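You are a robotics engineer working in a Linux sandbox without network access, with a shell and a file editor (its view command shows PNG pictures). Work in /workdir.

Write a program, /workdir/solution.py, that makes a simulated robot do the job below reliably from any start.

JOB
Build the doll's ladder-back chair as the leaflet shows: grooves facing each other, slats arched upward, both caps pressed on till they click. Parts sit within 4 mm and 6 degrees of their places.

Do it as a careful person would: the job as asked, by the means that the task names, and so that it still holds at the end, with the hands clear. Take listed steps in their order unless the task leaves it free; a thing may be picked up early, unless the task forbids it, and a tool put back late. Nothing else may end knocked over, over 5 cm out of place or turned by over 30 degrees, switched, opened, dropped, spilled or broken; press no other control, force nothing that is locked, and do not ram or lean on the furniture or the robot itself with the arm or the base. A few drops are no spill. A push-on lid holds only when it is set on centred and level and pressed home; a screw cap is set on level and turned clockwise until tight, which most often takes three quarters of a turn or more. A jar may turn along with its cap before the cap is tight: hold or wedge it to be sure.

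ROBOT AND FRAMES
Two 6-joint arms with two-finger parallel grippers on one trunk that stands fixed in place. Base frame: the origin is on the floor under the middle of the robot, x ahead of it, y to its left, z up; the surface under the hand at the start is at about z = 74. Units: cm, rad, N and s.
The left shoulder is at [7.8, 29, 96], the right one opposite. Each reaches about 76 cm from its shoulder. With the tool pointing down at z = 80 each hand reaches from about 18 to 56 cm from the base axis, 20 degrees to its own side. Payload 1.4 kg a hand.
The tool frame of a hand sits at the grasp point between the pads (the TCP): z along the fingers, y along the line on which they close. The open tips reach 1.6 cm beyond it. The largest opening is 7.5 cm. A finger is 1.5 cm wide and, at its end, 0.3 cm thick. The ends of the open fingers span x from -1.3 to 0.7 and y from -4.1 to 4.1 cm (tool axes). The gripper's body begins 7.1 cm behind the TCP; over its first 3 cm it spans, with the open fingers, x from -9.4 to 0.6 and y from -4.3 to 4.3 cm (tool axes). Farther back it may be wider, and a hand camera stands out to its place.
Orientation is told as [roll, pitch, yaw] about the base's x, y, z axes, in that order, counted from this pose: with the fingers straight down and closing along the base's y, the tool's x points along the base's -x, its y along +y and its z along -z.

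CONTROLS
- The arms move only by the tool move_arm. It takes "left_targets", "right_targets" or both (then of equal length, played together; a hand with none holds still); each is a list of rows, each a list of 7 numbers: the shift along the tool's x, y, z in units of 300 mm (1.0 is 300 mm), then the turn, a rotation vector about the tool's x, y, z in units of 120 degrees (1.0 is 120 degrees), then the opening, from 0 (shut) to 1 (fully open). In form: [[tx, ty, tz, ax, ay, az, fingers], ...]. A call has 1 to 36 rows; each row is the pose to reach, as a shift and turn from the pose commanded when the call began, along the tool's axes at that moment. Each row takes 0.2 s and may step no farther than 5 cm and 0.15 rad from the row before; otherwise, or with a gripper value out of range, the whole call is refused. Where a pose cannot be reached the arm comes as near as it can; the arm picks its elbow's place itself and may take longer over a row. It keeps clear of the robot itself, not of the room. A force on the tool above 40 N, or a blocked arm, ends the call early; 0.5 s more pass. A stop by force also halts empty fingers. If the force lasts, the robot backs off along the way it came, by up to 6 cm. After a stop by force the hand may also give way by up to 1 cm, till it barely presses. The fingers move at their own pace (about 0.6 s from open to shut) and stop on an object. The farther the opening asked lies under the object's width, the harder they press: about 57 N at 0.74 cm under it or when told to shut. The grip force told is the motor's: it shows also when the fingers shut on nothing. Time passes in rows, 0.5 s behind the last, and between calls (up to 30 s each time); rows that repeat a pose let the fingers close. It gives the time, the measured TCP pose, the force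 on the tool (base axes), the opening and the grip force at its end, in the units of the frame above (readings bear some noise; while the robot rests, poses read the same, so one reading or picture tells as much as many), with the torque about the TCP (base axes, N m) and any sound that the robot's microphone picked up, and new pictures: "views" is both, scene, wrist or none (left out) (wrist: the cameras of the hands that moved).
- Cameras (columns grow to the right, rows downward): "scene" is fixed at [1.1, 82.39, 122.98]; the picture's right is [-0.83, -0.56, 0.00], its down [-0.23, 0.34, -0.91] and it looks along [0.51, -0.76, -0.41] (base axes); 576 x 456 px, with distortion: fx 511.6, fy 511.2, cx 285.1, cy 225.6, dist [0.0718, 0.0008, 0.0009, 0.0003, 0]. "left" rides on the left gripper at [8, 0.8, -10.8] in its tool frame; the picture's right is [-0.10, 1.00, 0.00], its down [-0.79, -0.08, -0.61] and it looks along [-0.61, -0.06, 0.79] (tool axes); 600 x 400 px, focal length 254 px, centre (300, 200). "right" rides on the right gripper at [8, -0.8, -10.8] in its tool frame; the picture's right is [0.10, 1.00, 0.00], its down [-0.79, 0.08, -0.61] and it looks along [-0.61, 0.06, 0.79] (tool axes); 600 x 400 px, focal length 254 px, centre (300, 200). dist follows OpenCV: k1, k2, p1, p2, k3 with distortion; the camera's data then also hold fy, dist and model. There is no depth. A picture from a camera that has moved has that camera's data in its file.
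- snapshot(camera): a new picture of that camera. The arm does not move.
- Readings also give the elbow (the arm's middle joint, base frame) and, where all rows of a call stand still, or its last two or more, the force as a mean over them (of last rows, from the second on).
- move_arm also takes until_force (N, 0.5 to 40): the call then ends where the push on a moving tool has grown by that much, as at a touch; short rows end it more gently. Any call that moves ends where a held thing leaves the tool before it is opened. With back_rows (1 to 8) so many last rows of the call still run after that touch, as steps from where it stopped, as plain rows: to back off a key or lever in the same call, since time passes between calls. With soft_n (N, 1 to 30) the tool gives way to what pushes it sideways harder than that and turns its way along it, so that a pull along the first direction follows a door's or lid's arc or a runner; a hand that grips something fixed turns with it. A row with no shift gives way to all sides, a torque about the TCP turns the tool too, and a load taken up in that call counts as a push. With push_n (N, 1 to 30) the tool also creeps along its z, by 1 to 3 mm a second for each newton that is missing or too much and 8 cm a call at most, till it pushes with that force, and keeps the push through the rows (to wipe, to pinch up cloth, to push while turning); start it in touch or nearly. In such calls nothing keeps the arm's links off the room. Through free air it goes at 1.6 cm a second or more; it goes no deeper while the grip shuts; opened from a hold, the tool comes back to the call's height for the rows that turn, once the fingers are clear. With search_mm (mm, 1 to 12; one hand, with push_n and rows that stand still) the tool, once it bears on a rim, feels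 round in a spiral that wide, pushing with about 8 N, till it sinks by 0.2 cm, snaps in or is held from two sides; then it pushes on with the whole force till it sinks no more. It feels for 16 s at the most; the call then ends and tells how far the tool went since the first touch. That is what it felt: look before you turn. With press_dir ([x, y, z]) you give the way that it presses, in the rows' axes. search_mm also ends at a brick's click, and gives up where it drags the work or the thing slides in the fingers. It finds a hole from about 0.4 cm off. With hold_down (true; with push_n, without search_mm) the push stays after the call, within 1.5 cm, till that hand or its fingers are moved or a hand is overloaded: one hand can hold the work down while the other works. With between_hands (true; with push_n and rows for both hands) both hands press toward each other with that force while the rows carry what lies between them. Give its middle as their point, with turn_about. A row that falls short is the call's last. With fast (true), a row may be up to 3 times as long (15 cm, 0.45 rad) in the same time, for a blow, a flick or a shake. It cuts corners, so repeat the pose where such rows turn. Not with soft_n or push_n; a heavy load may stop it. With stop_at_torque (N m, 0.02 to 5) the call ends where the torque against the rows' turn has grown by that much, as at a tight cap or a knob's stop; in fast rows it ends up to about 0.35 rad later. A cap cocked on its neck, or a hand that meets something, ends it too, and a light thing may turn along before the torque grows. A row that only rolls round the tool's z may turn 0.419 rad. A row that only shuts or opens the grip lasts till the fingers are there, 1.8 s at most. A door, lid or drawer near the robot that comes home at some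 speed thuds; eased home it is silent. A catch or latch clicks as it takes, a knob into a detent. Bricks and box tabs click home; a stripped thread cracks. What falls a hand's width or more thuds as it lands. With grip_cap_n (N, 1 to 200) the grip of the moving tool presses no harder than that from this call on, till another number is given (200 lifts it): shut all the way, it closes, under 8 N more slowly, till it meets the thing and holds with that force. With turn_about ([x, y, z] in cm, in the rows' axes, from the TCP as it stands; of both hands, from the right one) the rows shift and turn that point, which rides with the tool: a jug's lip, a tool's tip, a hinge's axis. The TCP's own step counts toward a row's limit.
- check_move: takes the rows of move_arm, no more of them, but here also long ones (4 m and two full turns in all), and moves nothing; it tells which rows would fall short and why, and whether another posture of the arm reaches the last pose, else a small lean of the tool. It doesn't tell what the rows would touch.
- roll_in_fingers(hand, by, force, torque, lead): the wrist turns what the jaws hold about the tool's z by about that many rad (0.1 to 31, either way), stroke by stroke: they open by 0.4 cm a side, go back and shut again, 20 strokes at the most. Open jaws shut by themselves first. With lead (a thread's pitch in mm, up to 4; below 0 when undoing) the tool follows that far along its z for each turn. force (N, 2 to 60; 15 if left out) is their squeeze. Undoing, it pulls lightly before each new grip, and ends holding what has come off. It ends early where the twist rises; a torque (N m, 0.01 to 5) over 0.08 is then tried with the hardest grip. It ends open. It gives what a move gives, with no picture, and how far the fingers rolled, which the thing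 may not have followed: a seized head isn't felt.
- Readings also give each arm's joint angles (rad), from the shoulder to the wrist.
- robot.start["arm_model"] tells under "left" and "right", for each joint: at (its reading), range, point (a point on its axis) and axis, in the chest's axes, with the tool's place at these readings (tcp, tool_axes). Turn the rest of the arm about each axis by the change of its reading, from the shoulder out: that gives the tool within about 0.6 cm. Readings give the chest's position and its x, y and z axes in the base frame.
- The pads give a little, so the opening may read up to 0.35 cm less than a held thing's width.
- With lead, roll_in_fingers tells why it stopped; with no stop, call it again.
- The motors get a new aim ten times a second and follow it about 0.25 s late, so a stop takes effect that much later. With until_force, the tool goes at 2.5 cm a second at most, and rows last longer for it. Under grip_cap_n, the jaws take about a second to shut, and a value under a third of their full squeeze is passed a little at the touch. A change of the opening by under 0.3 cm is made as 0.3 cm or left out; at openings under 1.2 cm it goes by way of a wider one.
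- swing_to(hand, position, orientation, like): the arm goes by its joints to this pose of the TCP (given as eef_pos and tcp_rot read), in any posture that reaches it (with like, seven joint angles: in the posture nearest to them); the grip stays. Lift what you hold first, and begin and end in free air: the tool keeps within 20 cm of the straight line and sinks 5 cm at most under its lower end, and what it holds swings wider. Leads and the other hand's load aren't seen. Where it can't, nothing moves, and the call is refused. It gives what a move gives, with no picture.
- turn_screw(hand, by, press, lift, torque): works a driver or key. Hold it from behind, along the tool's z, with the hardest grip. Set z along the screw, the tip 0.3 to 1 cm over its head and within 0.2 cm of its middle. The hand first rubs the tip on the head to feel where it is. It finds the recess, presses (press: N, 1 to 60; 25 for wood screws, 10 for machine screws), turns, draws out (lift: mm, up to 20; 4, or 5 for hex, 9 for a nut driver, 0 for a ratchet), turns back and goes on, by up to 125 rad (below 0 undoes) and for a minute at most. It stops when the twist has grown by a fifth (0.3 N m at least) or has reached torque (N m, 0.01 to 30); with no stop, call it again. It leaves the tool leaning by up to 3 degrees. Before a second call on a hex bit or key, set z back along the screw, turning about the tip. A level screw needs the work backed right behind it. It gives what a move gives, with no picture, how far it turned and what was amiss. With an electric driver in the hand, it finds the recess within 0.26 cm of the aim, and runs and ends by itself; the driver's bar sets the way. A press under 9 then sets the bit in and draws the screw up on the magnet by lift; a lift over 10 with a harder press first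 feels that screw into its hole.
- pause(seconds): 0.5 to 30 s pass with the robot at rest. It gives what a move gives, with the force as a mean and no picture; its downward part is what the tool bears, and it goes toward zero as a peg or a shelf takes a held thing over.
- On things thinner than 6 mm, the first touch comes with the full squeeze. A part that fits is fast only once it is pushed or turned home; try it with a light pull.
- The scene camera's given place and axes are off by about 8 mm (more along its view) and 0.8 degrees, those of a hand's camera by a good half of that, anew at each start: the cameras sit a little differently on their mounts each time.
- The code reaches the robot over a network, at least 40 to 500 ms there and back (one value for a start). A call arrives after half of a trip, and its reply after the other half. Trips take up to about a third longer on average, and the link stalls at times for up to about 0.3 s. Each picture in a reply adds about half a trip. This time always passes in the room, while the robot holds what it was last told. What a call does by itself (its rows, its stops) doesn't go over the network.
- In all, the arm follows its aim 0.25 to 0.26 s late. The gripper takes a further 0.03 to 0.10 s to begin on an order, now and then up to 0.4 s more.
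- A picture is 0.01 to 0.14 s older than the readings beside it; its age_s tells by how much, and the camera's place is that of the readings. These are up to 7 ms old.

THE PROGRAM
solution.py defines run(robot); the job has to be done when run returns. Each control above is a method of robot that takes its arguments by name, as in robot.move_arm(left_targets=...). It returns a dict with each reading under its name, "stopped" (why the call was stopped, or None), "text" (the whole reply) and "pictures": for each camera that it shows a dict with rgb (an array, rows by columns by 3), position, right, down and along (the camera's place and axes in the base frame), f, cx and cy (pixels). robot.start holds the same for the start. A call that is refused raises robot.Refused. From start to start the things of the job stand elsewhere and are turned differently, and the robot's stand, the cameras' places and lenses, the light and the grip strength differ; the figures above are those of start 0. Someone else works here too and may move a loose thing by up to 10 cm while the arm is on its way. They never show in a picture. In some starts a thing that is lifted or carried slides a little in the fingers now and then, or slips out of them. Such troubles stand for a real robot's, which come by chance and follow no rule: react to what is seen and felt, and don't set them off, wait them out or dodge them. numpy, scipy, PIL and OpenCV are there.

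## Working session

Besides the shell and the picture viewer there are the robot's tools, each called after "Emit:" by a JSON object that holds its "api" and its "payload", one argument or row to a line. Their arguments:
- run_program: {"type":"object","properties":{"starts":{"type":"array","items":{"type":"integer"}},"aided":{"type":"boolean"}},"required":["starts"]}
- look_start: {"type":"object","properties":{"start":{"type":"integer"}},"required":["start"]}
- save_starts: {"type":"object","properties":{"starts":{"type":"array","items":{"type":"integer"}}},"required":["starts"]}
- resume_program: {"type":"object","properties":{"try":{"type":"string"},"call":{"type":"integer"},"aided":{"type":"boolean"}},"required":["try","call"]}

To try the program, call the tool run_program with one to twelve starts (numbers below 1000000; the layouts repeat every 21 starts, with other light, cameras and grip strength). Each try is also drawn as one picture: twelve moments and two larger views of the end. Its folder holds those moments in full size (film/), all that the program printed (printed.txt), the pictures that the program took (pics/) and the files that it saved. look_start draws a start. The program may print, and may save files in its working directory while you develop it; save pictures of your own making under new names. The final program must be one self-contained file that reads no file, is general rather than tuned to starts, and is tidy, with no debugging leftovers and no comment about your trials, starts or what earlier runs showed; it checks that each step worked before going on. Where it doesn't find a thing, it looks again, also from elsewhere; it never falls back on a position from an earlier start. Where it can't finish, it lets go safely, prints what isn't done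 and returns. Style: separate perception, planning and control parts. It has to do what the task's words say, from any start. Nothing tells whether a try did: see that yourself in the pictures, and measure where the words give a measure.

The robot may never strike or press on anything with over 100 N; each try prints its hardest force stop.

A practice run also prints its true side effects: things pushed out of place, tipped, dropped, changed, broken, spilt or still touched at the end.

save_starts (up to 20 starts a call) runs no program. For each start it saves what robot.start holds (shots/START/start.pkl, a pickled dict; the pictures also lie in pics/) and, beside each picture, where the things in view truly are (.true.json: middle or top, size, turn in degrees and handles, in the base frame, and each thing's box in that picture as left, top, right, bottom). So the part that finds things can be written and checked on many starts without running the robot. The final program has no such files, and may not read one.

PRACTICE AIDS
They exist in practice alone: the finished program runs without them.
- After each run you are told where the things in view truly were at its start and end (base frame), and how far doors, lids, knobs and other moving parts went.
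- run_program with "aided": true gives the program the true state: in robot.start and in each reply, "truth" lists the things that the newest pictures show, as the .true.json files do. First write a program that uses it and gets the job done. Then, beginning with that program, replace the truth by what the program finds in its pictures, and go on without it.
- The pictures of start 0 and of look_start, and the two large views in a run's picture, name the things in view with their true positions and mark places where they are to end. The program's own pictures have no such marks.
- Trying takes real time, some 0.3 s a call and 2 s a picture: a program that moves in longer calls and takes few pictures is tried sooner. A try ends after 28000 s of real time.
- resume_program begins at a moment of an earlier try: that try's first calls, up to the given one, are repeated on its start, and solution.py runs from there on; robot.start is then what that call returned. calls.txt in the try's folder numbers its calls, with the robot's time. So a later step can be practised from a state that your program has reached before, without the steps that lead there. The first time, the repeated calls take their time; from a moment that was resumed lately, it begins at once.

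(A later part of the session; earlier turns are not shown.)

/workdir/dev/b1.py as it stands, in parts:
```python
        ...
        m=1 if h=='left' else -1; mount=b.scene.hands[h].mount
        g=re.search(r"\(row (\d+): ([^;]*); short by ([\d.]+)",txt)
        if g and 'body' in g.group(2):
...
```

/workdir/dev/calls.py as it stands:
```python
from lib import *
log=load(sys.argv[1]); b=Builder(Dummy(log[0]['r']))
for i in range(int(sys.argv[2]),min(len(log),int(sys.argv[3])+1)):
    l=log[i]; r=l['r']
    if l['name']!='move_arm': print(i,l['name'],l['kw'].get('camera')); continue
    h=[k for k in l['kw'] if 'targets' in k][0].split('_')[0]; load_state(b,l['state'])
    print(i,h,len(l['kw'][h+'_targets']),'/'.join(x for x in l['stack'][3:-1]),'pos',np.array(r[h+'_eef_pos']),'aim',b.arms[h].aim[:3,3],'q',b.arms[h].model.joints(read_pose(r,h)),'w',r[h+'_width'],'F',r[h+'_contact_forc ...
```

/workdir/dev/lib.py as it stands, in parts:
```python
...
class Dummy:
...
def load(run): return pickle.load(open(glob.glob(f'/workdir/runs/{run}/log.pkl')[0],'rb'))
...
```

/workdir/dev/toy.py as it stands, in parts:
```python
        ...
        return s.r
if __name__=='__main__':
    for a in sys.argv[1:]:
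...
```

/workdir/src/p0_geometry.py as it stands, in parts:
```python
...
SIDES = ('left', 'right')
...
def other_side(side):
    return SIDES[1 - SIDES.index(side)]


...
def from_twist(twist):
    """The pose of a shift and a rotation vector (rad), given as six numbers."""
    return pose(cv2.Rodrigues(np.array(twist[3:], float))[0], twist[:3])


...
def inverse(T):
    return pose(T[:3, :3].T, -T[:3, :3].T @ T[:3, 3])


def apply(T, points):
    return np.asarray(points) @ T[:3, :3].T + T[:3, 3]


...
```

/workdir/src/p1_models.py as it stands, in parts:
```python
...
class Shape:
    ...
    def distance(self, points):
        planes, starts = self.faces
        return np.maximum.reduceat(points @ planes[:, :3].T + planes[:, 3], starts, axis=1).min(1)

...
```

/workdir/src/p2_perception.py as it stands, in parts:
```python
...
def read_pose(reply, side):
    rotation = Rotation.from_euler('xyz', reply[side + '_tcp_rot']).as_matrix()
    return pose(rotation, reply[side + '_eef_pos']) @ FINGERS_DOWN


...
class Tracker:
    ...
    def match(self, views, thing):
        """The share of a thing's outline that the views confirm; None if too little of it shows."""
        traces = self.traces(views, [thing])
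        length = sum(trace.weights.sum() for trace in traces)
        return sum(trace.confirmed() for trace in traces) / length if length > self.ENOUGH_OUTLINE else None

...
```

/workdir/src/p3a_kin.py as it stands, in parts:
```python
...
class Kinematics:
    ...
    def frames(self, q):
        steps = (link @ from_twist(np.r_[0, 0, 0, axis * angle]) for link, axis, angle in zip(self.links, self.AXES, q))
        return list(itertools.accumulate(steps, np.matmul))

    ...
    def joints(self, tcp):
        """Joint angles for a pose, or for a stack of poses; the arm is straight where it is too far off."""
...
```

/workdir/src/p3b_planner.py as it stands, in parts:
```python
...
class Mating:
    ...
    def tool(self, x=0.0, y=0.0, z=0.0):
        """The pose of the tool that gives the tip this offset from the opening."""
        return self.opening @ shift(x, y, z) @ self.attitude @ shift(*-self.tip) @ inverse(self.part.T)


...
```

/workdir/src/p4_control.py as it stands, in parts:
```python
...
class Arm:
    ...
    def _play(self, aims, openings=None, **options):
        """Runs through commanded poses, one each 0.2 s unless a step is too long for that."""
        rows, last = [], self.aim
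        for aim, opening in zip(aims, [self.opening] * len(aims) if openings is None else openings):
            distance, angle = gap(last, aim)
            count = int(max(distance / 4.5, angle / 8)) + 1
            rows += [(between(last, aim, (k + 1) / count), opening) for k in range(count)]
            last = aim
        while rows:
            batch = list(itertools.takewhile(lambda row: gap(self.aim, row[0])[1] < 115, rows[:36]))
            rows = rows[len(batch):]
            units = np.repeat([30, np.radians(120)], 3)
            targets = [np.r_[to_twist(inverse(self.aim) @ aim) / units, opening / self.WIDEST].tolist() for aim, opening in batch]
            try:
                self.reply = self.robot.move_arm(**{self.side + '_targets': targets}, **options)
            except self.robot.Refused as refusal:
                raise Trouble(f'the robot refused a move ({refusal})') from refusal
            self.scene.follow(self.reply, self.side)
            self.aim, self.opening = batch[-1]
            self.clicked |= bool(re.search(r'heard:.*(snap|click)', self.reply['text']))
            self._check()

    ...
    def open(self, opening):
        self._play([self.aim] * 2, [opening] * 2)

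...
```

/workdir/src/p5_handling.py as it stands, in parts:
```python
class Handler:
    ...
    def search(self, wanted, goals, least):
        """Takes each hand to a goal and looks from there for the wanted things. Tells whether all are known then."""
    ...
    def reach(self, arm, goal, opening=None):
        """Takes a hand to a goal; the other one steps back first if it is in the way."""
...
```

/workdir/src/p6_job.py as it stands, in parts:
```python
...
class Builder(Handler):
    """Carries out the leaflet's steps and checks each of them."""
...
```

```bash
cd /workdir/dev && export OMP_NUM_THREADS=1 OPENBLAS_NUM_THREADS=1; cat > s11.py <<'EOF'
from lib import *
import re
out=[]
for f in sorted(sum((glob.glob(f'../runs/{a}*/log.pkl') for a in sys.argv[1:]),[])):
    log=pickle.load(open(f,'rb')); b=Builder(Dummy(log[0]['r'])); pl=b.planner
    for i,l in enumerate(log):
        if l['name']!='move_arm': continue
        r=l['r']; h=[h for h in SIDES if h+'_targets' in l['kw']][0]
        m=re.search(r'out of reach.*',r['text']); lean=re.search(r'the \w+ \w+( \w+)? leant.*',r['text'])
        out.append(dict(run=f.split('/')[2],i=i,h=h,T={s:read_pose(r,s) for s in SIDES},w={s:r[s+'_width'] for s in SIDES},msg=m and m.group(0),lean=lean and lean.group(0),stack=l['stack'],rows=l['kw'][h+'_targets'],aim0=next((log[j]['state']['arms'][h][0] for j in range(i-1,-1,-1) if log[j]['state']),None),arms=pl.arms,mount={s:b.scene.hands[s].mount for s in SIDES}))
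pickle.dump(out,open('../tmp/poses.pkl','wb'))
last=None
for o in out:
    if o['msg'] or o['lean']:
        if last!=(o['run'],o['i']-1): print(o['run'],o['i'],o['h'],len(o['rows']),'/'.join(o['stack'][3:-1]),o['T']['left'][:3,3].round(),o['T']['right'][:3,3].round(),re.sub(r'.*can: |the arm would |short by ','',o['msg'] or '')[:70],o['lean'] or '')
        last=(o['run'],o['i'])
EOF
python s11.py 015; python s5.py 015
```

```text
015_start21 212 right 7 fit_slat/thread_slat/offer/watch/travel/follow [ 40.   1. 101.] [ 30. -11.  92.] row 3 (row 3: meet the other arm; 1.6 cm and 0.087 rad) 
015_start22 126 right 12 fit_post/offer/watch/travel/follow [41. -3. 95.] [ 27. -13.  92.] row 9 (row 9: meet the other arm; 0.4 cm and 0.017 rad) 
015_start23 222 right 2 fit_post/let_go/open [22.  7. 90.] [38.  6. 91.] row 1 (row 1: the arm can't take that pose from this posture; 0.0 cm a 
015_start23 238 right 11 survey/search/reach/follow [ 30.  16. 103.] [ 30. -19. 101.]  the right upper arm leant on something, up to 8 N
015_start24 289 left 9 fit_post/withdraw/glide [40. -1. 92.] [ 25. -10.  88.] row 3 (row 3: meet the other arm; 0.4 cm and 0.0 rad) 
015_start25 110 left 9 fit_post/withdraw/glide [41. -2. 91.] [ 25. -10.  89.] row 3 (row 3: meet the other arm; 1.2 cm and 0.0 rad) 
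015_start26 701 left 10 fit_slat/thread_slat/offer/reach/follow [ 40.   2. 102.] [29. -9. 92.] row 9 (row 9: meet the other arm; 0.5 cm and 0.035 rad) 
015_start27 118 right 12 fit_post/offer/watch/travel/follow [40.  1. 93.] [ 34. -11.  88.]  the right forearm leant on something, up to 12 N
015_start27 122 left 9 fit_post/offer/settle [40.  1. 92.] [ 34. -11.  87.]  the right forearm leant on something, up to 14 N
015_start27 125 left 9 fit_post/engage/settle [40.  1. 92.] [ 34. -11.  87.]  the right forearm leant on something, up to 14 N
015_start27 128 left 10 fit_post/engage/settle [40.  1. 92.] [ 34. -11.  87.]  the right forearm leant on something, up to 14 N
015_start27 131 left 10 fit_post/engage/settle [40.  1. 92.] [ 34. -11.  87.]  the right forearm leant on something, up to 14 N
015_start27 134 left 10 fit_post/engage/settle [40.  0. 92.] [ 34. -11.  87.]  the right forearm leant on something, up to 15 N
015_start27 137 left 10 fit_post/engage/settle [40.  0. 92.] [ 34. -11.  87.]  the right forearm leant on something, up to 15 N
015_start27 140 left 10 fit_post/engage/settle [40.  0. 92.] [ 34. -11.  87.]  the right forearm leant on something, up to 15 N
015_start27 143 left 10 fit_post/engage/settle [40.  0. 92.] [ 34. -11.  87.]  the right forearm leant on something, up to 15 N
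015_start27 146 left 10 fit_post/engage/settle [40.  0. 92.] [ 34. -11.  87.]  the right forearm leant on something, up to 15 N
015_start27 149 left 10 fit_post/engage/settle [40.  0. 92.] [ 34. -11.  87.]  the right forearm leant on something, up to 15 N
015_start27 152 left 10 fit_post/engage/settle [40.  0. 92.] [ 34. -11.  87.]  the right forearm leant on something, up to 15 N
015_start27 155 left 10 fit_post/engage/settle [40.  0. 92.] [ 34. -11.  87.]  the right forearm leant on something, up to 15 N
015_start27 158 left 10 fit_post/engage/settle [40.  0. 92.] [ 34. -11.  87.]  the right forearm leant on something, up to 15 N
015_start27 161 left 10 fit_post/engage/settle [40.  0. 92.] [ 34. -11.  87.]  the right forearm leant on something, up to 15 N
015_start27 164 left 10 fit_post/engage/settle [40.  0. 92.] [ 34. -11.  87.]  the right forearm leant on something, up to 15 N
015_start27 167 left 10 fit_post/engage/settle [40. -0. 92.] [ 34. -11.  88.]  the right forearm leant on something, up to 15 N
015_start27 170 left 10 fit_post/engage/settle [40. -0. 92.] [ 34. -11.  88.]  the right forearm leant on something, up to 15 N
015_start27 173 left 6 glide [40. -0. 92.] [ 34. -11.  88.] row 1 (row 1: meet the other arm; 0.9 cm and 0.035 rad) the right forearm leant on something, up to 15 N
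015_start28 212 right 7 fit_slat/thread_slat/offer/watch/travel/follow [ 41.   0. 102.] [ 31. -12.  93.] row 3 (row 3: meet the other arm; 0.6 cm and 0.035 rad) 
015_start29 54 right 8 fit_post/engage/settle [26. 11. 85.] [39.  6. 93.] row 1 (row 1: meet the other arm; 0.5 cm and 0.017 rad) 
015_start29 56 left 15 survey/search/reach/follow [27. 11. 85.] [39.  6. 97.] row 1 (row 1: meet the other arm; 0.3 cm and 0.017 rad) 
015_start29 148 right 12 fit_post/offer/watch/travel/follow [40.  2. 92.] [ 33. -12.  86.]  the right forearm leant on something, up to 13 N
015_start30 169 right 7 fit_slat/face_chair/reach/follow [ 40.   1. 101.] [ 33. -12.  94.] row 3 (row 3: meet the other arm; 1.0 cm and 0.052 rad) 
015_start30 215 right 7 fit_slat/face_chair/reach/follow [ 41.   2. 100.] [ 32. -12.  94.] row 3 (row 3: meet the other arm; 1.4 cm and 0.07 rad) 
015_start31 511 right 8 fit_slat/thread_slat/offer/settle [32. 12. 93.] [ 40.   2. 102.] row 1 (row 1: meet the other arm; 0.4 cm and 0.035 rad) 
015_start31 522 right 8 fit_slat/thread_slat/offer/settle [32. 12. 93.] [ 39.   2. 102.] row 1 (row 1: meet the other arm; 0.6 cm and 0.035 rad) 
015_start31 534 left 10 fit_slat/thread_slat/offer/watch/travel/follow [32. 12. 93.] [ 40.   2. 102.] row 9 (row 9: meet the other arm; 0.4 cm and 0.017 rad) 
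015_start31 541 right 20 fit_slat/thread_slat/offer/reach/follow [ 28.  26. 103.] [ 33. -19. 107.] row 7 (row 7: joint 4 at its end (1 is at the shoulder); 0.9 cm and 0. 
015_start32 133 right 12 fit_post/offer/watch/travel/follow [41. -3. 94.] [ 32. -14.  90.] row 9 (row 9: meet the other arm; 1.3 cm and 0.035 rad) 
post nnnn.nnnnnnnY Y nnnnnnnnnY nnnnnnnn.n.nnnnn nnnnnnn.nnnY nnnnnnnnnnnnnn. n.nnn.nnnnnY nn.Y n.nn.Y Y nnnnnnnnnn.nnnnn nnnnnnnnnnnnnnnn nnnnnnnnnnnnnnnn nnnnnnnnnnnnnn.n Y Y nnnnnnnY ................ nn.nnnnnnnnnY Y .nn .nY nY Y Y n.nn.nnnnnnnnnnn nnnn.nnnnnnnnnnn nnnY Y nnnnnnnnnnnY
  hover mean [-0.08 -0.03  0.47] sd [0.09 0.1  0.2 ]
  miss |xy| pct [0.09 0.17 0.23 0.3 ] z [0.1  0.15 0.31]
slat YY YY YY YYYY YY YY YY YY YY YY YY YYn.YY YY YY YY YYYY YY.YY
  hover mean [0.04 0.04 0.48] sd [0.08 0.08 0.16]
  miss |xy| pct [0.27 0.27 0.27 0.27] z [0.02 0.02 0.02]
cap nY Y Y Y Y Y Y Y Y Y
  hover mean [0.   0.02 0.47] sd [0.05 0.06 0.12]
  miss |xy| pct [0.1 0.1 0.1 0.1] z [-0.19 -0.19 -0.19]
pad Y Y Y nnY n.nY
  hover mean [-0.06 -0.01  0.5 ] sd [0.07 0.08 0.11]
  miss |xy| pct [0.12 0.18 0.23 0.25] z [0.03 0.07 0.1 ]
```

```bash
cd /workdir && ls runs/015_start27 runs/015_start27/film; python -c "
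from PIL import Image
im=Image.open('runs/015_start27/film.png'); print(im.size)"
```

```text
runs/015_start27:
calls.txt
dbg.txt
film
film.png
log.pkl
pics
printed.txt
solution.py

runs/015_start27/film:
00_0s.png
01_51s.png
02_64s.png
03_82s.png
04_113s.png
05_129s.png
06_157s.png
07_176s.png
08_210s.png
09_250s.png
10_278s.png
11_318s.png
(1280, 1000)
```

View /workdir/runs/015_start27/film.png

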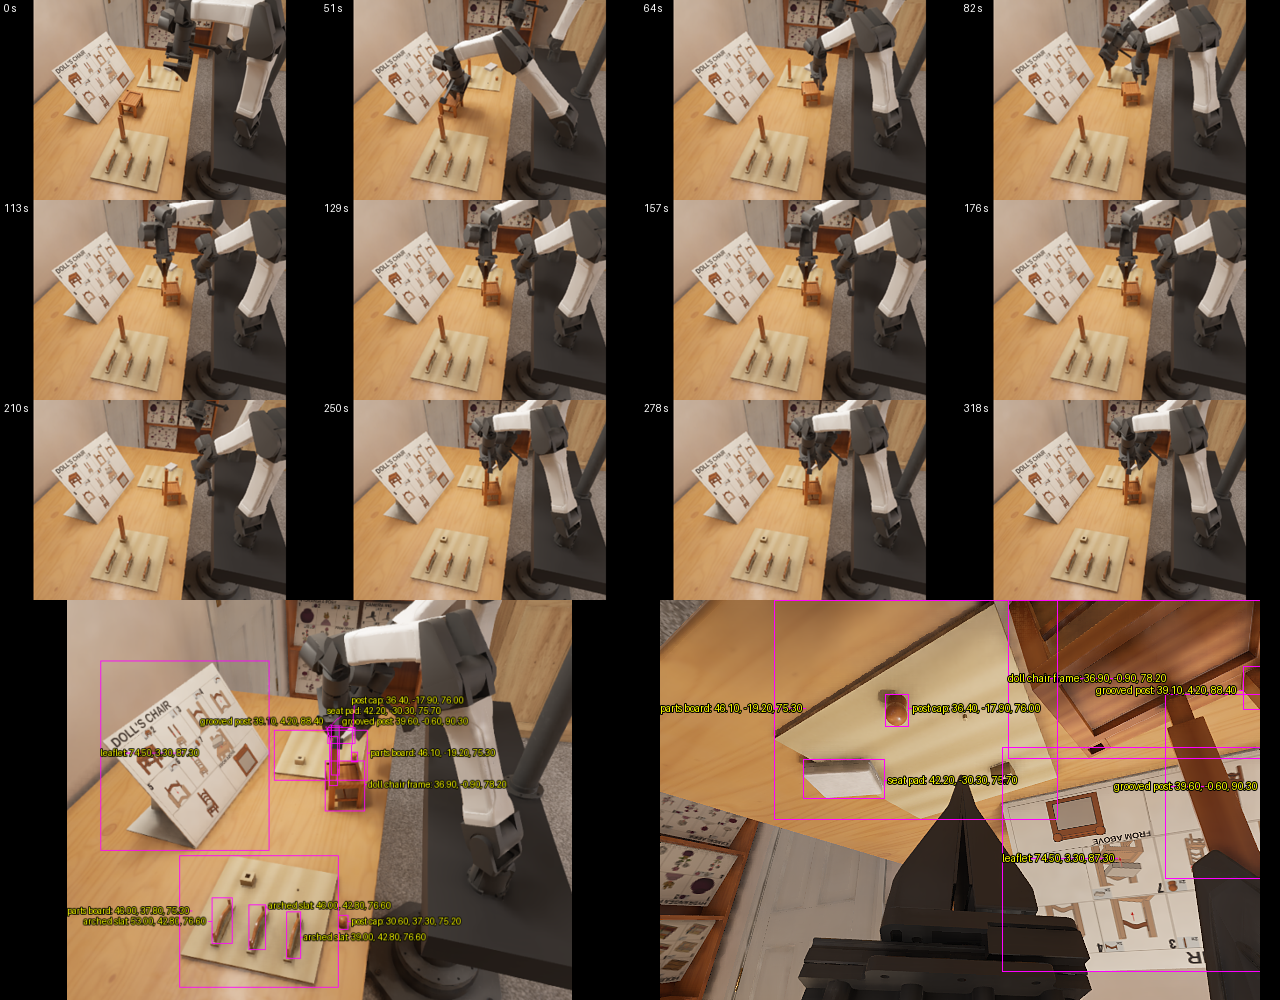

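```bash
cd /workdir/dev && export OMP_NUM_THREADS=1 OPENBLAS_NUM_THREADS=1; cat > s12.py <<'EOF'
from lib import *
out=pickle.load(open('../tmp/poses.pkl','rb'))
def parts(o,s,T=None):
    arm=o['arms'][s]; T=o['T'][s] if T is None else T
    base,sh,el,hi,wr=(F[:3,3] for F in arm.frames(arm.joints(T))[:5])
    return dict(up=np.linspace(sh,el,12),fo=np.linspace(el,hi,14),wr=np.linspace(hi,wr,4),ha=np.linspace(wr,apply(T,(-4.4,0,-7)),8),ca=[(T@o['mount'][s])[:3,3]])
def near(o,T=None):
    L,R=[parts(o,s,T if s==o['h'] else None) for s in SIDES]
    return sorted((round(cdist(a,b).min(),1),k+'-'+m) for k,a in L.items() for m,b in R.items()),L,R
if __name__=='__main__':
    print(out[0]['arms']['left'].lengths, out[0]['arms']['left'].tool[:3,3])
    last=None; best={}
    for o in out:
        if o['msg'] or o['lean']:
            if last!=(o['run'],o['i']-1) and not (o['run']=='015_start27' and 122<o['i']<173):
                k=int(re.search(r'row (\d+)',o['msg']).group(1)) if o['msg'] else len(o['rows'])
                T=o['aim0']@from_twist(np.array(o['rows'][k-1][:6])*np.repeat([30,np.radians(120)],3))
                n,L,R=near(o,T); print(o['run'],o['i'],'M' if o['msg'] and 'other' in o['msg'] else 'lean' if o['lean'] else '?',' '.join('%s %s'%x for x in n[:5]),'| now',*near(o)[0][0],'R hinge',R['wr'][0].round(),'R elbow',R['fo'][0].round())
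            last=(o['run'],o['i'])
        else:
            for d,k in near(o)[0]: best.setdefault(k,[]).append(d)
    print({k:float(min(v)) for k,v in best.items() if min(v)<20})
EOF
python s12.py
```

```text
[ 2.01 26.4  25.23  7.4 ] [ -4.4   -0.   -16.63]
015_start21 212 M 14.7 ha-ha 15.1 ha-wr 17.4 ha-fo 17.5 wr-wr 17.7 wr-fo | now 15.0 ha-ha R hinge [ 29. -12. 118.] R elbow [  9. -27. 122.]
015_start22 126 M 14.8 ha-ha 15.7 ha-wr 17.5 wr-wr 17.7 wr-fo 17.8 ha-fo | now 15.0 ha-ha R hinge [ 31. -15. 115.] R elbow [ 10. -28. 122.]
015_start23 222 ? 15.1 ha-ha 17.9 wr-ha 18.7 fo-fo 18.7 wr-fo 19.1 fo-wr | now 15.2 ha-ha R hinge [ 38.  -2. 113.] R elbow [ 19. -18. 117.]
015_start23 238 lean 34.2 ca-ca 35.2 ha-ha 35.7 ha-wr 35.7 wr-ha 35.7 wr-wr | now 35.2 ca-ca R hinge [ 33. -18. 127.] R elbow [ 10. -28. 122.]
015_start24 289 M 15.7 ha-ha 15.9 ha-wr 18.0 ha-fo 18.9 wr-wr 19.0 wr-fo | now 15.7 ha-ha R hinge [ 31. -12. 112.] R elbow [ 12. -26. 122.]
015_start25 110 M 15.7 ha-ha 16.0 ha-wr 18.1 ha-fo 18.4 wr-wr 18.5 wr-fo | now 15.8 ha-ha R hinge [ 30. -13. 112.] R elbow [ 11. -26. 122.]
015_start26 701 M 14.3 ha-ha 14.3 ha-wr 15.5 ha-fo 16.5 wr-fo 16.5 wr-wr | now 14.8 ha-ha R hinge [ 28.  -9. 116.] R elbow [ 10. -26. 122.]
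015_start27 118 lean 15.5 ha-ha 16.0 ha-wr 18.5 ha-fo 18.7 wr-wr 18.9 wr-fo | now 14.4 ha-ha R hinge [ 28. -12. 110.] R elbow [ 11. -26. 122.]
015_start27 122 lean 12.9 ha-ha 14.0 ha-wr 17.9 ha-fo 18.0 wr-ha 18.0 wr-wr | now 14.2 ha-ha R hinge [ 29. -13. 111.] R elbow [ 11. -27. 122.]
015_start27 173 M 11.8 ha-ha 13.7 ha-wr 17.0 wr-ha 17.0 wr-wr 18.0 ha-fo | now 14.0 ha-ha R hinge [ 29. -13. 111.] R elbow [ 10. -27. 122.]
015_start28 212 M 14.8 ha-ha 15.0 ha-wr 17.2 ha-fo 17.8 wr-fo 17.8 wr-wr | now 15.0 ha-ha R hinge [ 30. -13. 118.] R elbow [ 10. -27. 122.]
015_start29 54 M 13.9 ha-ha 14.0 wr-ha 15.6 fo-ha 18.0 fo-wr 18.0 wr-wr | now 14.5 ha-ha R hinge [ 40.  -2. 116.] R elbow [ 20. -18. 117.]
015_start29 56 M 13.8 wr-ha 14.0 ha-ha 14.6 fo-ha 18.7 fo-wr 18.7 wr-wr | now 14.0 wr-ha R hinge [ 40.  -3. 119.] R elbow [ 20. -19. 117.]
015_start29 148 lean 16.1 ha-ha 16.3 ha-wr 18.5 ha-fo 18.9 wr-wr 19.0 wr-fo | now 15.5 ha-ha R hinge [ 28. -12. 109.] R elbow [ 11. -26. 122.]
015_start30 169 M 14.2 ha-ha 14.5 ha-wr 17.6 ha-fo 18.5 wr-wr 18.7 wr-fo | now 14.3 ha-ha R hinge [ 31. -11. 118.] R elbow [ 11. -26. 122.]
015_start30 215 M 14.8 ha-ha 15.1 ha-wr 18.1 ha-fo 18.9 wr-wr 19.2 wr-fo | now 15.0 ha-ha R hinge [ 30. -11. 117.] R elbow [ 11. -26. 122.]
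015_start31 511 M 12.9 ha-ha 12.9 wr-ha 15.3 fo-ha 18.6 ca-ha 19.1 fo-wr | now 13.5 ha-ha R hinge [ 40.  -5. 125.] R elbow [ 21. -19. 117.]
015_start31 522 M 13.2 ha-ha 13.2 wr-ha 15.4 fo-ha 19.1 ca-ha 19.3 fo-wr | now 13.9 ha-ha R hinge [ 40.  -5. 125.] R elbow [ 21. -19. 117.]
015_start31 534 M 13.1 ha-ha 13.1 wr-ha 15.1 fo-ha 19.4 fo-wr 19.4 wr-wr | now 13.7 ha-ha R hinge [ 41.  -5. 125.] R elbow [ 21. -19. 116.]
015_start31 541 ? 42.0 ha-ha 42.8 wr-ha 44.6 ha-wr 44.6 wr-wr 44.8 fo-ha | now 43.0 ha-ha R hinge [ 34. -19. 131.] R elbow [ 12. -28. 122.]
015_start32 133 M 14.1 ha-ha 15.0 ha-wr 17.8 wr-wr 17.9 wr-ha 18.2 ha-fo | now 14.6 ha-ha R hinge [ 30. -14. 113.] R elbow [ 10. -27. 122.]
{'ha-ha': 9.7, 'ha-wr': 14.0, 'wr-wr': 15.5, 'ha-fo': 16.0, 'wr-fo': 15.8, 'wr-ha': 13.6, 'fo-fo': 14.5, 'fo-wr': 14.1, 'ha-ca': 13.5, 'fo-ha': 14.2, 'wr-ca': 16.4, 'ca-ca': 15.0, 'ca-ha': 7.5, 'ca-wr': 12.8, 'ca-fo': 18.7, 'up-ha': 19.0}
```

```bash
cd /workdir/dev && python -c "
import cv2,numpy as np
a=cv2.imread('../runs/015_start27/film/10_278s.png'); b=cv2.imread('../runs/015_start27/film/06_157s.png'); print(a.shape)
h,w=a.shape[:2]
f=lambda a: cv2.resize(a[:int(h*.62),int(w*.35):],None,fx=2,fy=2,interpolation=cv2.INTER_CUBIC)
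g=lambda a:(255*(a/255.)**.6).astype(np.uint8)
cv2.imwrite('../tmp/a.png',g(np.hstack([f(a),f(b)])))"; cat > s13.py <<'EOF'
from s12 import *
last=None
for o in out:
    if (o['msg'] and 'other' in o['msg']) or o['lean']:
        if last!=(o['run'],o['i']-1) and not (o['run']=='015_start27' and 122<o['i']<173):
            _,L,R=near(o); iL,iR=inverse(o['T']['left']),inverse(o['T']['right']); q=[o['arms'][s].joints(o['T'][s]) for s in SIDES]
            print(o['run'][9:],o['i'],'qL',q[0].round(1),'qR',q[1].round(1),'Rwrist,palm in L',apply(iL,R['ha'][[0,-1]]).round().ravel(),'L in R',apply(iR,L['ha'][[0,-1]]).round().ravel())
        last=(o['run'],o['i'])
EOF
python s13.py
```

```text
(400, 640, 3)
21 212 qL [-0.7  0.7  0.6 -1.5 -0.1 -0.6] qR [ 0.7  0.1  1.7 -2.  -0.3 -0.9] Rwrist,palm in L [ -9. -14.  -6.  -9. -12.   4.] L in R [-16.  14. -23. -14.  12. -13.]
22 126 qL [-0.7  0.6  0.9 -1.9 -0.2 -0.5] qR [ 0.5  0.1  1.7 -1.8  0.  -0.8] Rwrist,palm in L [-14. -13.  -8. -10. -13.   0.] L in R [ -8.  17. -19. -10.  14. -11.]
23 238 qL [-0.4  0.2  1.2 -1.4 -0.   0.5] qR [ 0.4  0.1  1.4 -1.5 -0.  -0.5] Rwrist,palm in L [  2. -36. -14.   1. -36.  -5.] L in R [ -3.  37. -18.  -2.  36.  -8.]
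24 289 qL [-0.6  0.5  1.3 -2.2 -0.4 -0.5] qR [ 0.6  0.2  1.8 -1.9  0.1 -1.1] Rwrist,palm in L [-12. -14.  -5.  -7. -14.   2.] L in R [ -5.  19. -21.  -9.  15. -13.]
25 110 qL [-0.7  0.5  1.2 -2.2 -0.3 -0.5] qR [ 0.6  0.2  1.8 -1.9  0.1 -1.1] Rwrist,palm in L [-14. -14.  -8.  -8. -14.   0.] L in R [ -6.  19. -19. -10.  15. -11.]
26 701 qL [-0.7  0.6  0.6 -1.5 -0.1 -0.5] qR [ 0.7  0.2  1.7 -1.9 -0.2 -1.1] Rwrist,palm in L [ -8. -14.  -5.  -6. -13.   5.] L in R [-12.  15. -25. -12.  13. -16.]
27 118 qL [-0.7  0.6  1.  -1.8 -0.2 -0.6] qR [ 0.6  0.1  1.9 -2.3 -0.3 -1.2] Rwrist,palm in L [-12. -14.  -7. -12. -10.   1.] L in R [ -6.  18. -18.  -5.  14. -10.]
27 122 qL [-0.7  0.6  1.  -1.9 -0.3 -0.6] qR [ 0.6  0.1  1.9 -2.3 -0.3 -1.2] Rwrist,palm in L [-12. -14.  -7. -11.  -9.   2.] L in R [ -6.  19. -18.  -5.  14. -10.]
27 173 qL [-0.7  0.6  1.  -1.9 -0.3 -0.6] qR [ 0.6  0.1  1.9 -2.3 -0.3 -1.2] Rwrist,palm in L [-12. -14.  -7. -11.  -9.   2.] L in R [ -6.  19. -18.  -5.  14.  -9.]
28 212 qL [-0.7  0.7  0.4 -1.4 -0.2 -0.5] qR [ 0.6  0.1  1.7 -1.9 -0.2 -0.8] Rwrist,palm in L [-10. -14.  -5.  -9. -12.   4.] L in R [-14.  15. -24. -13.  12. -15.]
29 54 qL [-0.8  0.2  1.9 -2.   0.3  1.8] qR [ 0.7  0.7  1.  -1.9  0.7  1.1] Rwrist,palm in L [ -3. -19. -24.  -6. -14. -16.] L in R [-12.  11.  -1.  -7.   9.   7.]
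29 56 qL [-0.7  0.2  1.9 -2.   0.2  1.7] qR [ 0.7  0.7  0.8 -1.8  0.7  1.1] Rwrist,palm in L [ -5. -19. -27.  -7. -14. -19.] L in R [-10.  10.   2.  -5.   9.  10.]
29 148 qL [-0.7  0.6  1.  -1.9 -0.2 -0.4] qR [ 0.6  0.2  1.9 -2.3 -0.3 -1.1] Rwrist,palm in L [-12. -14.  -7. -11. -11.   3.] L in R [ -6.  18. -21.  -5.  15. -12.]
30 169 qL [-0.6  0.4  1.  -1.9 -0.3 -0.6] qR [ 0.6  0.2  1.5 -1.9 -0.2 -0.8] Rwrist,palm in L [-15. -10.  -4. -11.  -8.   5.] L in R [ -8.  18. -23.  -8.  14. -14.]
30 215 qL [-0.6  0.4  1.  -1.9 -0.3 -0.6] qR [ 0.6  0.2  1.6 -1.9 -0.2 -0.8] Rwrist,palm in L [-15. -11.  -4. -11.  -9.   5.] L in R [ -9.  18. -22.  -9.  14. -13.]
31 511 qL [-0.5  0.2  1.5 -1.8  0.1  1. ] qR [ 0.6  0.7  0.6 -1.5  0.6  1.2] Rwrist,palm in L [ -3. -19. -24.  -3. -13. -17.] L in R [-15.   1.   1.  -9.   1.   9.]
31 522 qL [-0.5  0.2  1.6 -1.8  0.1  1. ] qR [ 0.6  0.7  0.6 -1.5  0.6  1.2] Rwrist,palm in L [ -3. -20. -24.  -3. -14. -16.] L in R [-15.   1.   1. -10.   0.   9.]
31 534 qL [-0.5  0.2  1.5 -1.8  0.1  1. ] qR [ 0.6  0.7  0.5 -1.4  0.6  1.2] Rwrist,palm in L [ -4. -20. -24.  -4. -14. -16.] L in R [-15.   2.   1.  -9.   1.   9.]
32 133 qL [-0.7  0.6  1.  -2.  -0.3 -0.5] qR [ 0.6  0.1  1.8 -2.1 -0.2 -0.9] Rwrist,palm in L [-14. -13.  -8. -11. -11.   1.] L in R [ -8.  18. -19.  -8.  14. -10.]
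```

View /workdir/tmp/a.png

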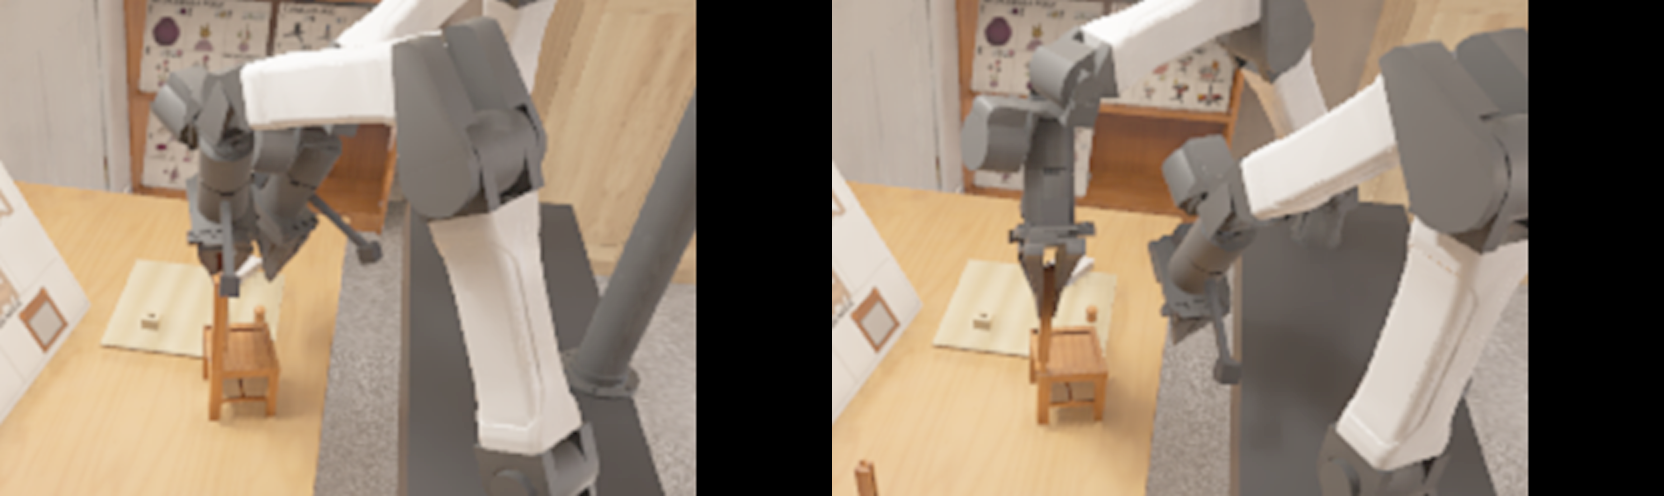

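```bash
cd /workdir/dev && cat > s13.py <<'EOF'
from s12 import *
b=Builder(Dummy(load('015_start25')[0]['r']))
def motor(o,s,T,x):
    arm=o['arms'][s]; return apply(arm.frames(arm.joints(T))[4],x*X)
def dist(o,T=None,x=6.5):
    Ts=dict(o['T']); 
    if T is not None: Ts[o['h']]=T
    r=[]
    for s in SIDES:
        m=motor(o,s,Ts[s],x); t=other_side(s); H=b.scene.hands[t]; p=apply(inverse(Ts[t]),m)[None]
        P=parts(o,t,Ts[t])
        r+=[(round(min(n.shape.distance(p)[0] for n in H.fingers+[H.palm]),1),s[0]+'-palm'),(round(cdist([m],np.vstack([P['fo'],P['wr'],P['ha'],[motor(o,t,Ts[t],x)]])).min(),1),s[0]+'-arm')]
    return min(r[0::2]),min(r[1::2])
last=None; ok=[]
for o in out:
    if (o['msg'] and 'other' in o['msg']) or o['lean']:
        if last!=(o['run'],o['i']-1) and not (o['run']=='015_start27' and 122<o['i']<173):
            k=int(re.search(r'row (\d+)',o['msg']).group(1)) if o['msg'] else len(o['rows'])
            T=o['aim0']@from_twist(np.array(o['rows'][k-1][:6])*np.repeat([30,np.radians(120)],3))
            print(o['run'][9:],o['i'],'M' if o['msg'] else 'lean','aim',*['%s %s'%x for x in dist(o,T)],'now',*['%s %s'%x for x in dist(o)])
        last=(o['run'],o['i'])
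    elif not o['msg']: ok.append(dist(o))
print(np.sort([x[0][0] for x in ok])[[0,1,2,5,10,30,100,300]],np.sort([x[1][0] for x in ok])[[0,1,2,5,10,30,100,300]])
EOF
python s13.py
```

```text
21 212 M aim 3.1 r-palm 9.0 r-arm now 4.4 r-palm 9.1 r-arm
22 126 M aim 2.8 r-palm 10.0 r-arm now 3.5 r-palm 10.6 r-arm
23 238 lean aim 27.5 r-palm 30.6 l-arm now 28.0 r-palm 31.5 l-arm
24 289 M aim 3.5 r-palm 9.6 r-arm now 3.4 r-palm 10.0 r-arm
25 110 M aim 3.2 r-palm 9.9 r-arm now 3.3 r-palm 10.6 r-arm
26 701 M aim 3.3 r-palm 7.8 r-arm now 3.9 r-palm 8.4 r-arm
27 118 lean aim 4.5 r-palm 9.8 r-arm now 3.8 r-palm 10.6 r-arm
27 122 lean aim 3.2 r-palm 8.3 r-arm now 3.9 r-palm 10.6 r-arm
27 173 M aim 2.8 r-palm 8.4 r-arm now 3.8 r-palm 10.6 r-arm
28 212 M aim 2.9 r-palm 8.9 r-arm now 3.5 r-palm 8.8 r-arm
29 54 M aim 3.3 l-palm 8.2 l-arm now 3.5 l-palm 8.7 l-arm
29 56 M aim 3.5 l-palm 8.1 l-arm now 4.2 l-palm 8.6 l-arm
29 148 lean aim 4.9 r-palm 10.1 r-arm now 4.1 r-palm 10.7 r-arm
30 169 M aim 2.3 r-palm 8.9 r-arm now 3.9 r-palm 9.7 r-arm
30 215 M aim 2.2 r-palm 9.3 r-arm now 4.0 r-palm 10.2 r-arm
31 511 M aim 4.1 l-palm 8.6 l-arm now 4.4 l-palm 9.1 l-arm
31 522 M aim 4.0 l-palm 8.7 l-arm now 4.9 l-palm 9.5 l-arm
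31 534 M aim 4.3 l-palm 8.4 l-arm now 4.5 l-palm 9.1 l-arm
32 133 M aim 2.4 r-palm 9.4 r-arm now 3.4 r-palm 10.8 r-arm
[3.3 3.3 3.4 3.4 3.6 4.  5.  6.8] [ 8.2  8.2  8.4  8.9  9.1  9.9 10.9 12.2]
```

```bash
cd /workdir/dev && for r in 21 22 23 24 25 26 27 28 29 30 31 32; do echo -n "$r: "; grep -E '\] (post|slat) (left|right)|\] DOWN|\] view' ../runs/015_start$r/dbg.txt | awk '/\] slat/{exit} /\] post/{printf " |%s ",$3} /view/{printf "<%s %s>",$6,$8} /DOWN/{printf "d"}'; echo; done; grep -E 'hover|DOWN|offer|view|gauge' ../runs/015_start26/dbg.txt | head -n 24 | cut -c1-150
```

```text
21:  |right <23 -44>dddddddddddd |left <26 10>d
22:  |right <23 -45>dddddddddd |left <29 3> |left 
23:  |right <23 -47>dddddddddddddd<29 -8>ddddddddddd
24:  |right <23 -44>dddddddddddddd<29 -5>dddddddddd |left <29 4>ddd
25:  |right <23 -57>dddd |left <29 -3>d
26:  |right <23 -46>ddddddddddddddd<29 -8>dddddddddddddddd<29 -7>dddddddddddddddd<29 -6>ddddddddddddddd |right  |right  |right <23 -0>d |left  |left <29 -5>d
27:  |right <23 -47>dddddddd |left <23 -4>
28:  |right <23 -44>dddddddddddd |left <26 9>d
29:  |right <23 -8>dd |right  |right <26 -7>dd |left <23 -1>dd
30:  |right <23 -44>d |left <26 10>d
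31:  |right <23 -47>dddddddddddddd<29 -7>ddddddddddddddd<29 -6>dddd |left <29 -1>d
32:  |right <23 -48>dddddddddddd |left <23 -4> |left 
[29] gauge [0.86 0.82 0.8  0.69 0.7  0.67 0.58 0.55]
[32] gauge [0.86 0.68 0.33 0.35 0.48 0.45 0.43 0.33]
[33] view left 37.81 far 23 off -46 seat 1.0
[37] offer [ 0.37 -0.94  1.04] [  5.39   0.02   8.28 172.3   -0.09 -51.54] frL80 poR77 slR61 slR67 slR62 boR72 poR81 frR83 poL80 boL79 paL77 caR77 caL
[40] offer [ 0.14 -0.07  0.86] frL80 poR81 frR83 poL81
[43] hover [-0.03  0.11  0.51] [-0.03 -0.08 -0.19] frL80
[46] DOWN [0.22 0.25 0.13] [-0.1  0.1  0.4] poR80
[49] hover [-0.17 -0.12  0.33] [-0.29 -0.32 -0.12] frL81
[52] DOWN [-0.07  0.28  0.41] [ 0.3  0.1 -0.2] frL80
[55] hover [-0.07 -0.05  0.59] [-0.15 -0.01 -0.33] poR80
[58] DOWN [0.07 0.28 0.27] [-1.4 -1.6 -1. ] frL81
[61] hover [-0.04  0.02  0.32] [ 0.01 -0.   -0.01] frL80
[64] DOWN [0.17 0.31 0.28] [1.  0.  1.3] frL81
[67] hover [-0.12 -0.01  0.46] [-0.23 -0.06 -0.26] frL80
[70] DOWN [-0.14  0.22  0.28] [ 1.   0.7 -0.1] frL80
[73] hover [-0.07  0.01  0.68] [ 0.11 -0.06 -0.07] frL80
[76] DOWN [0.13 0.24 0.14] [1.4 0.9 2.1] frL80
[79] hover [-0.1  -0.15  0.46] [-0.2   0.06 -0.21] poL79
[82] DOWN [-0.1   0.22  0.14] [-0.2 -0.8 -0.8] frL80
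[85] hover [-0.03 -0.14  0.35] [-0.23  0.13 -0.05] frL81
[88] DOWN [0.13 0.33 0.26] [ 0.  -1.2 -0.6] frL80
[91] hover [-0.15 -0.09  0.34] [-0.11 -0.06 -0.14] frL80
[94] DOWN [0.14 0.38 0.14] [1.5 0.6 1.3] frL80
[97] hover [ 0.01 -0.01  0.57] [-0.22  0.17  0.17] frL80
```

```bash
cd /workdir/dev && cat > s14.py <<'EOF'
import re,glob,sys,numpy as np
np.set_printoptions(precision=2,suppress=True,linewidth=200)
for f in sorted(sum((glob.glob(f'../runs/{a}*/dbg.txt') for a in sys.argv[1:]),[])):
    eps=[]; side=kind=None
    for l in open(f):
        g=re.match(r'\[\d+\] (post|slat|cap|pad) (left|right)',l)
        if g: kind,side=g.groups()
        if re.match(r'\[\d+\] view',l) and kind=='post': eps.append((side,l.split()[0],[],[]))
        g=re.match(r'\[\d+\] (hover|DOWN) \[([^\]]*)\]',l)
        if g and kind=='post' and eps: eps[-1][2+(g.group(1)=='DOWN')].append(np.array(g.group(2).split(),float))
    for s,c,H,D in eps:
        if D:
            M=np.array([d for d in D if d[2]>-.2] or [[0,0,0]]); I=[d for d in D if d[2]<=-.2]
            print(f.split('/')[2][4:],c,s,len(D),'hover',np.median(H,0),'miss',M.mean(0),'sd',M.std(0)[:2],'in',*I)
EOF
python s14.py 015
```

```text
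start21 [32] right 12 hover [-0.12 -0.06  0.55] miss [0.   0.17 0.14] sd [0.1  0.12] in [-0.01  0.01 -0.63]
start21 [134] left 1 hover [ 0.14 -0.04  0.74] miss [0. 0. 0.] sd [0. 0.] in [-0.01  0.1  -0.91]
start22 [31] right 10 hover [-0.09 -0.06  0.44] miss [0.07 0.29 0.19] sd [0.06 0.12] in [-0.03  0.02 -0.33]
start23 [32] right 14 hover [-0.1  -0.04  0.4 ] miss [0.1  0.23 0.16] sd [0.09 0.1 ] in
start23 [139] right 11 hover [-0.12 -0.02  0.48] miss [0.03 0.24 0.2 ] sd [0.1  0.14] in [ 0.01 -0.01 -0.22]
start24 [55] right 14 hover [-0.09 -0.02  0.43] miss [0.03 0.19 0.15] sd [0.13 0.1 ] in
start24 [162] right 10 hover [-0.11 -0.06  0.45] miss [0.08 0.25 0.16] sd [0.15 0.09] in [ 0.01 -0.01 -0.36]
start24 [256] left 3 hover [0.03 0.08 0.61] miss [ 0.22 -0.04  0.09] sd [0.12 0.01] in [ 0.03  0.03 -0.96]
start25 [31] right 4 hover [-0.08 -0.02  0.48] miss [0.01 0.24 0.22] sd [0.13 0.05] in [-0.05 -0.01 -0.27]
start25 [92] left 1 hover [0.15 0.04 0.88] miss [0. 0. 0.] sd [0. 0.] in [ 0.04  0.03 -1.19]
start26 [33] right 15 hover [-0.07 -0.07  0.42] miss [0.06 0.24 0.19] sd [0.1  0.09] in
start26 [142] right 16 hover [-0.11 -0.04  0.46] miss [0.05 0.21 0.15] sd [0.09 0.11] in
start26 [255] right 16 hover [-0.1  -0.03  0.43] miss [-0.01  0.27  0.21] sd [0.08 0.05] in
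start26 [367] right 15 hover [-0.08 -0.07  0.36] miss [0.03 0.19 0.16] sd [0.08 0.05] in
start26 [526] right 1 hover [ 0.03 -0.04  0.58] miss [0. 0. 0.] sd [0. 0.] in [-0.    0.   -0.93]
start26 [569] left 1 hover [-0.02  0.03  0.39] miss [0. 0. 0.] sd [0. 0.] in [ 0.02  0.   -0.68]
start27 [37] right 8 hover [-0.04 -0.01  0.49] miss [0.01 0.18 0.16] sd [0.07 0.11] in [-0.03  0.01 -0.21]
start28 [34] right 12 hover [-0.1  0.   0.5] miss [-0.01  0.23  0.18] sd [0.08 0.11] in [-0.02  0.02 -0.23]
start28 [136] left 1 hover [0.14 0.01 0.79] miss [0. 0. 0.] sd [0. 0.] in [-0.01  0.03 -0.97]
start29 [30] right 2 hover [-0.08  0.21  1.14] miss [-0.01  0.24  0.2 ] sd [0.01 0.07] in
start29 [105] right 2 hover [0.11 0.16 1.09] miss [ 0.19 -0.23  0.15] sd [0. 0.] in [-0.01  0.03 -0.6 ]
start29 [147] left 2 hover [ 0.14 -0.04  0.81] miss [ 0.42 -0.05  0.12] sd [0. 0.] in [ 0.03  0.07 -0.85]
start30 [33] right 1 hover [0.03 0.04 0.39] miss [0. 0. 0.] sd [0. 0.] in [ 0.01  0.01 -0.35]
start30 [69] left 1 hover [ 0.08 -0.02  0.56] miss [0. 0. 0.] sd [0. 0.] in [-0.04  0.04 -0.89]
start31 [49] right 14 hover [-0.12 -0.06  0.45] miss [0.06 0.22 0.16] sd [0.09 0.09] in
start31 [156] right 15 hover [-0.1  -0.04  0.41] miss [0.01 0.2  0.17] sd [0.09 0.05] in
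start31 [267] right 4 hover [-0.05 -0.06  0.37] miss [-0.05  0.32  0.17] sd [0.07 0.01] in [ 0.01  0.   -0.22]
start31 [320] left 1 hover [ 0.01 -0.03  0.44] miss [0. 0. 0.] sd [0. 0.] in [-0.03 -0.   -0.96]
start32 [30] right 12 hover [-0.08 -0.04  0.45] miss [0.03 0.21 0.2 ] sd [0.1  0.09] in [-0.03  0.02 -0.21]
```

```bash
cd /workdir/dev && python - <<'EOF'
from lib import *
for run,i in (('015_start23',222),('015_start21',212),('015_start31',541),('015_start25',111)):
    log=load(run); print([x for x in log[i]['r']['text'].split('\n') if not re.match(r'(time_s|left_|right_|chest|truth)',x)])
EOF
python calls.py 015_start23 208 226 | grep -v snapshot | cut -c1-200; sed -n '/^\[21[0-9]\]/,/^\[23[0-9]\]/p' ../runs/015_start23/dbg.txt | cut -c1-160 | head -n 12;  python calls.py 015_start21 212 212
```

```text
["right hand out of reach, approached as far as the arm can: row 1 (row 1: the arm can't take that pose from this posture; short by 0.0 cm and 0.07 rad)", "right joints allow a turn about the tool's z of: [3.316, -0.873]"]
['right hand out of reach, approached as far as the arm can: row 3 (row 3: the arm would meet the other arm; short by 1.6 cm and 0.087 rad)', "right joints allow a turn about the tool's z of: [1.047, 0.0]"]
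['right hand out of reach, approached as far as the arm can: row 7 (row 7: joint 4 at its end (1 is at the shoulder); short by 0.9 cm and 0.052 rad)', "right joints allow a turn about the tool's z of: [2.618, -1.745]"]
['left hand out of reach, approached as far as the arm can: row 1 (row 1: the arm would meet the other arm; short by 0.9 cm and 0.0 rad)', "left joints allow a turn about the tool's z of: [0.0, -2.618]"]
210 right 8 fit_post/engage/settle pos [38.46  6.26 93.76] aim [38.48  6.23 94.14] q [ 0.72  0.62  0.98 -1.93  0.57  1.11] w 1.41 F [1.3, 1.4, 0.0] 
213 right 25 fit_post/engage/follow pos [38.44  6.08 93.  ] aim [38.56  6.18 93.18] q [ 0.72  0.61  1.03 -1.97  0.57  1.11] w 1.41 F [-0.8, -0.8, -0.6] 
216 right 6 fit_post/press pos [38.33  5.93 91.57] aim [38.21  5.73 90.97] q [ 0.72  0.62  1.07 -2.02  0.57  1.11] w 1.41 F [1.2, 0.6, 0.6] 
219 right 4 fit_post/press pos [38.27  5.79 91.35] aim [37.64  4.81 89.75] q [ 0.72  0.62  1.09 -2.02  0.57  1.11] w 1.41 F [0.4, 0.4, 6.0] 
222 right 2 fit_post/let_go/open pos [38.28  5.84 91.32] aim [38.28  5.84 91.32] q [ 0.72  0.61  1.09 -2.03  0.57  1.11] w 4.2 F [0.8, 1.6, 0.0] 
223 left 5 glide pos [22.15  7.32 93.48] aim [22.17  7.25 93.89] q [-0.87  0.    1.75 -1.74  0.12  1.84] w 0.0 F [-0.8, -0.5, -1.7] 
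224 right 6 glide pos [37.55  4.72 93.25] aim [38.28  5.8  95.76] q [ 0.71  0.57  1.08 -1.95  0.58  1.12] w 4.2 F [-1.2, -1.0, -0.7] 
225 left 22 survey/search/reach/follow pos [ 27.9   25.83 103.8 ] aim [ 27.89  25.72 103.84] q [-0.18 -0.16  1.48 -1.51  0.03  0.12] w 0.0 F [1.3, -0.7, 1.0] 
226 right 20 survey/search/reach/follow pos [ 28.37 -26.77 103.09] aim [ 28.72 -25.9  104.51] q [ 0.17 -0.26  1.6  -1.64 -0.04 -0.01] w 1.41 F [1.0, 1.0, -0.2] 
[212] hover [-0.12 -0.09  0.52] [-0.01 -0.23  0.2 ] frL77
[215] DOWN [ 0.01 -0.01 -0.22] [-0.8 -0.8 -0.6] frL78
[218] seat [ 0.06  0.01 -1.67] [1.2 0.6 0.6]
[221] seat [ 0.02  0.03 -1.78] [0.4 0.4 6. ]
[222]     right hand out of reach, approached as far as the arm can: row 1 (row 1: the arm can't take that pose from this posture; short by 0.0 cm and 0.07 rad)
[222] TROUBLE the right hand has fallen short
[228] surprise 6 [('post', np.float64(0.23), np.float64(0.63))]
[228] astray ['frame'] frR11 poR43 poR63 poL71 slL74 slL76 slL72 boL77 frL09 poL11 poR83 slR77 slR77 slR80 boR78 boR67 boL81 paR75 paL68 caL77 caR83 caL73
[228]    try frame 0.3 0.32 [23.21  6.64 78.25] 0.0
[228]    try frame 0.55 0.35 [ 29.3  -30.66  78.25] 0.0
[228]    try frame 0.45 0.47 [20.17 26.16 78.25] 0.0
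[228] find frame False [44.65  3.57 78.38] -37.18 0.13
212 right 7 fit_slat/thread_slat/offer/watch/travel/follow pos [ 30.14 -10.99  92.13] aim [ 30.14 -10.99  92.13] q [ 0.74  0.08  1.73 -2.   -0.34 -0.94] w 0.0 F [-0.5, 0.5, -0.2] 
```

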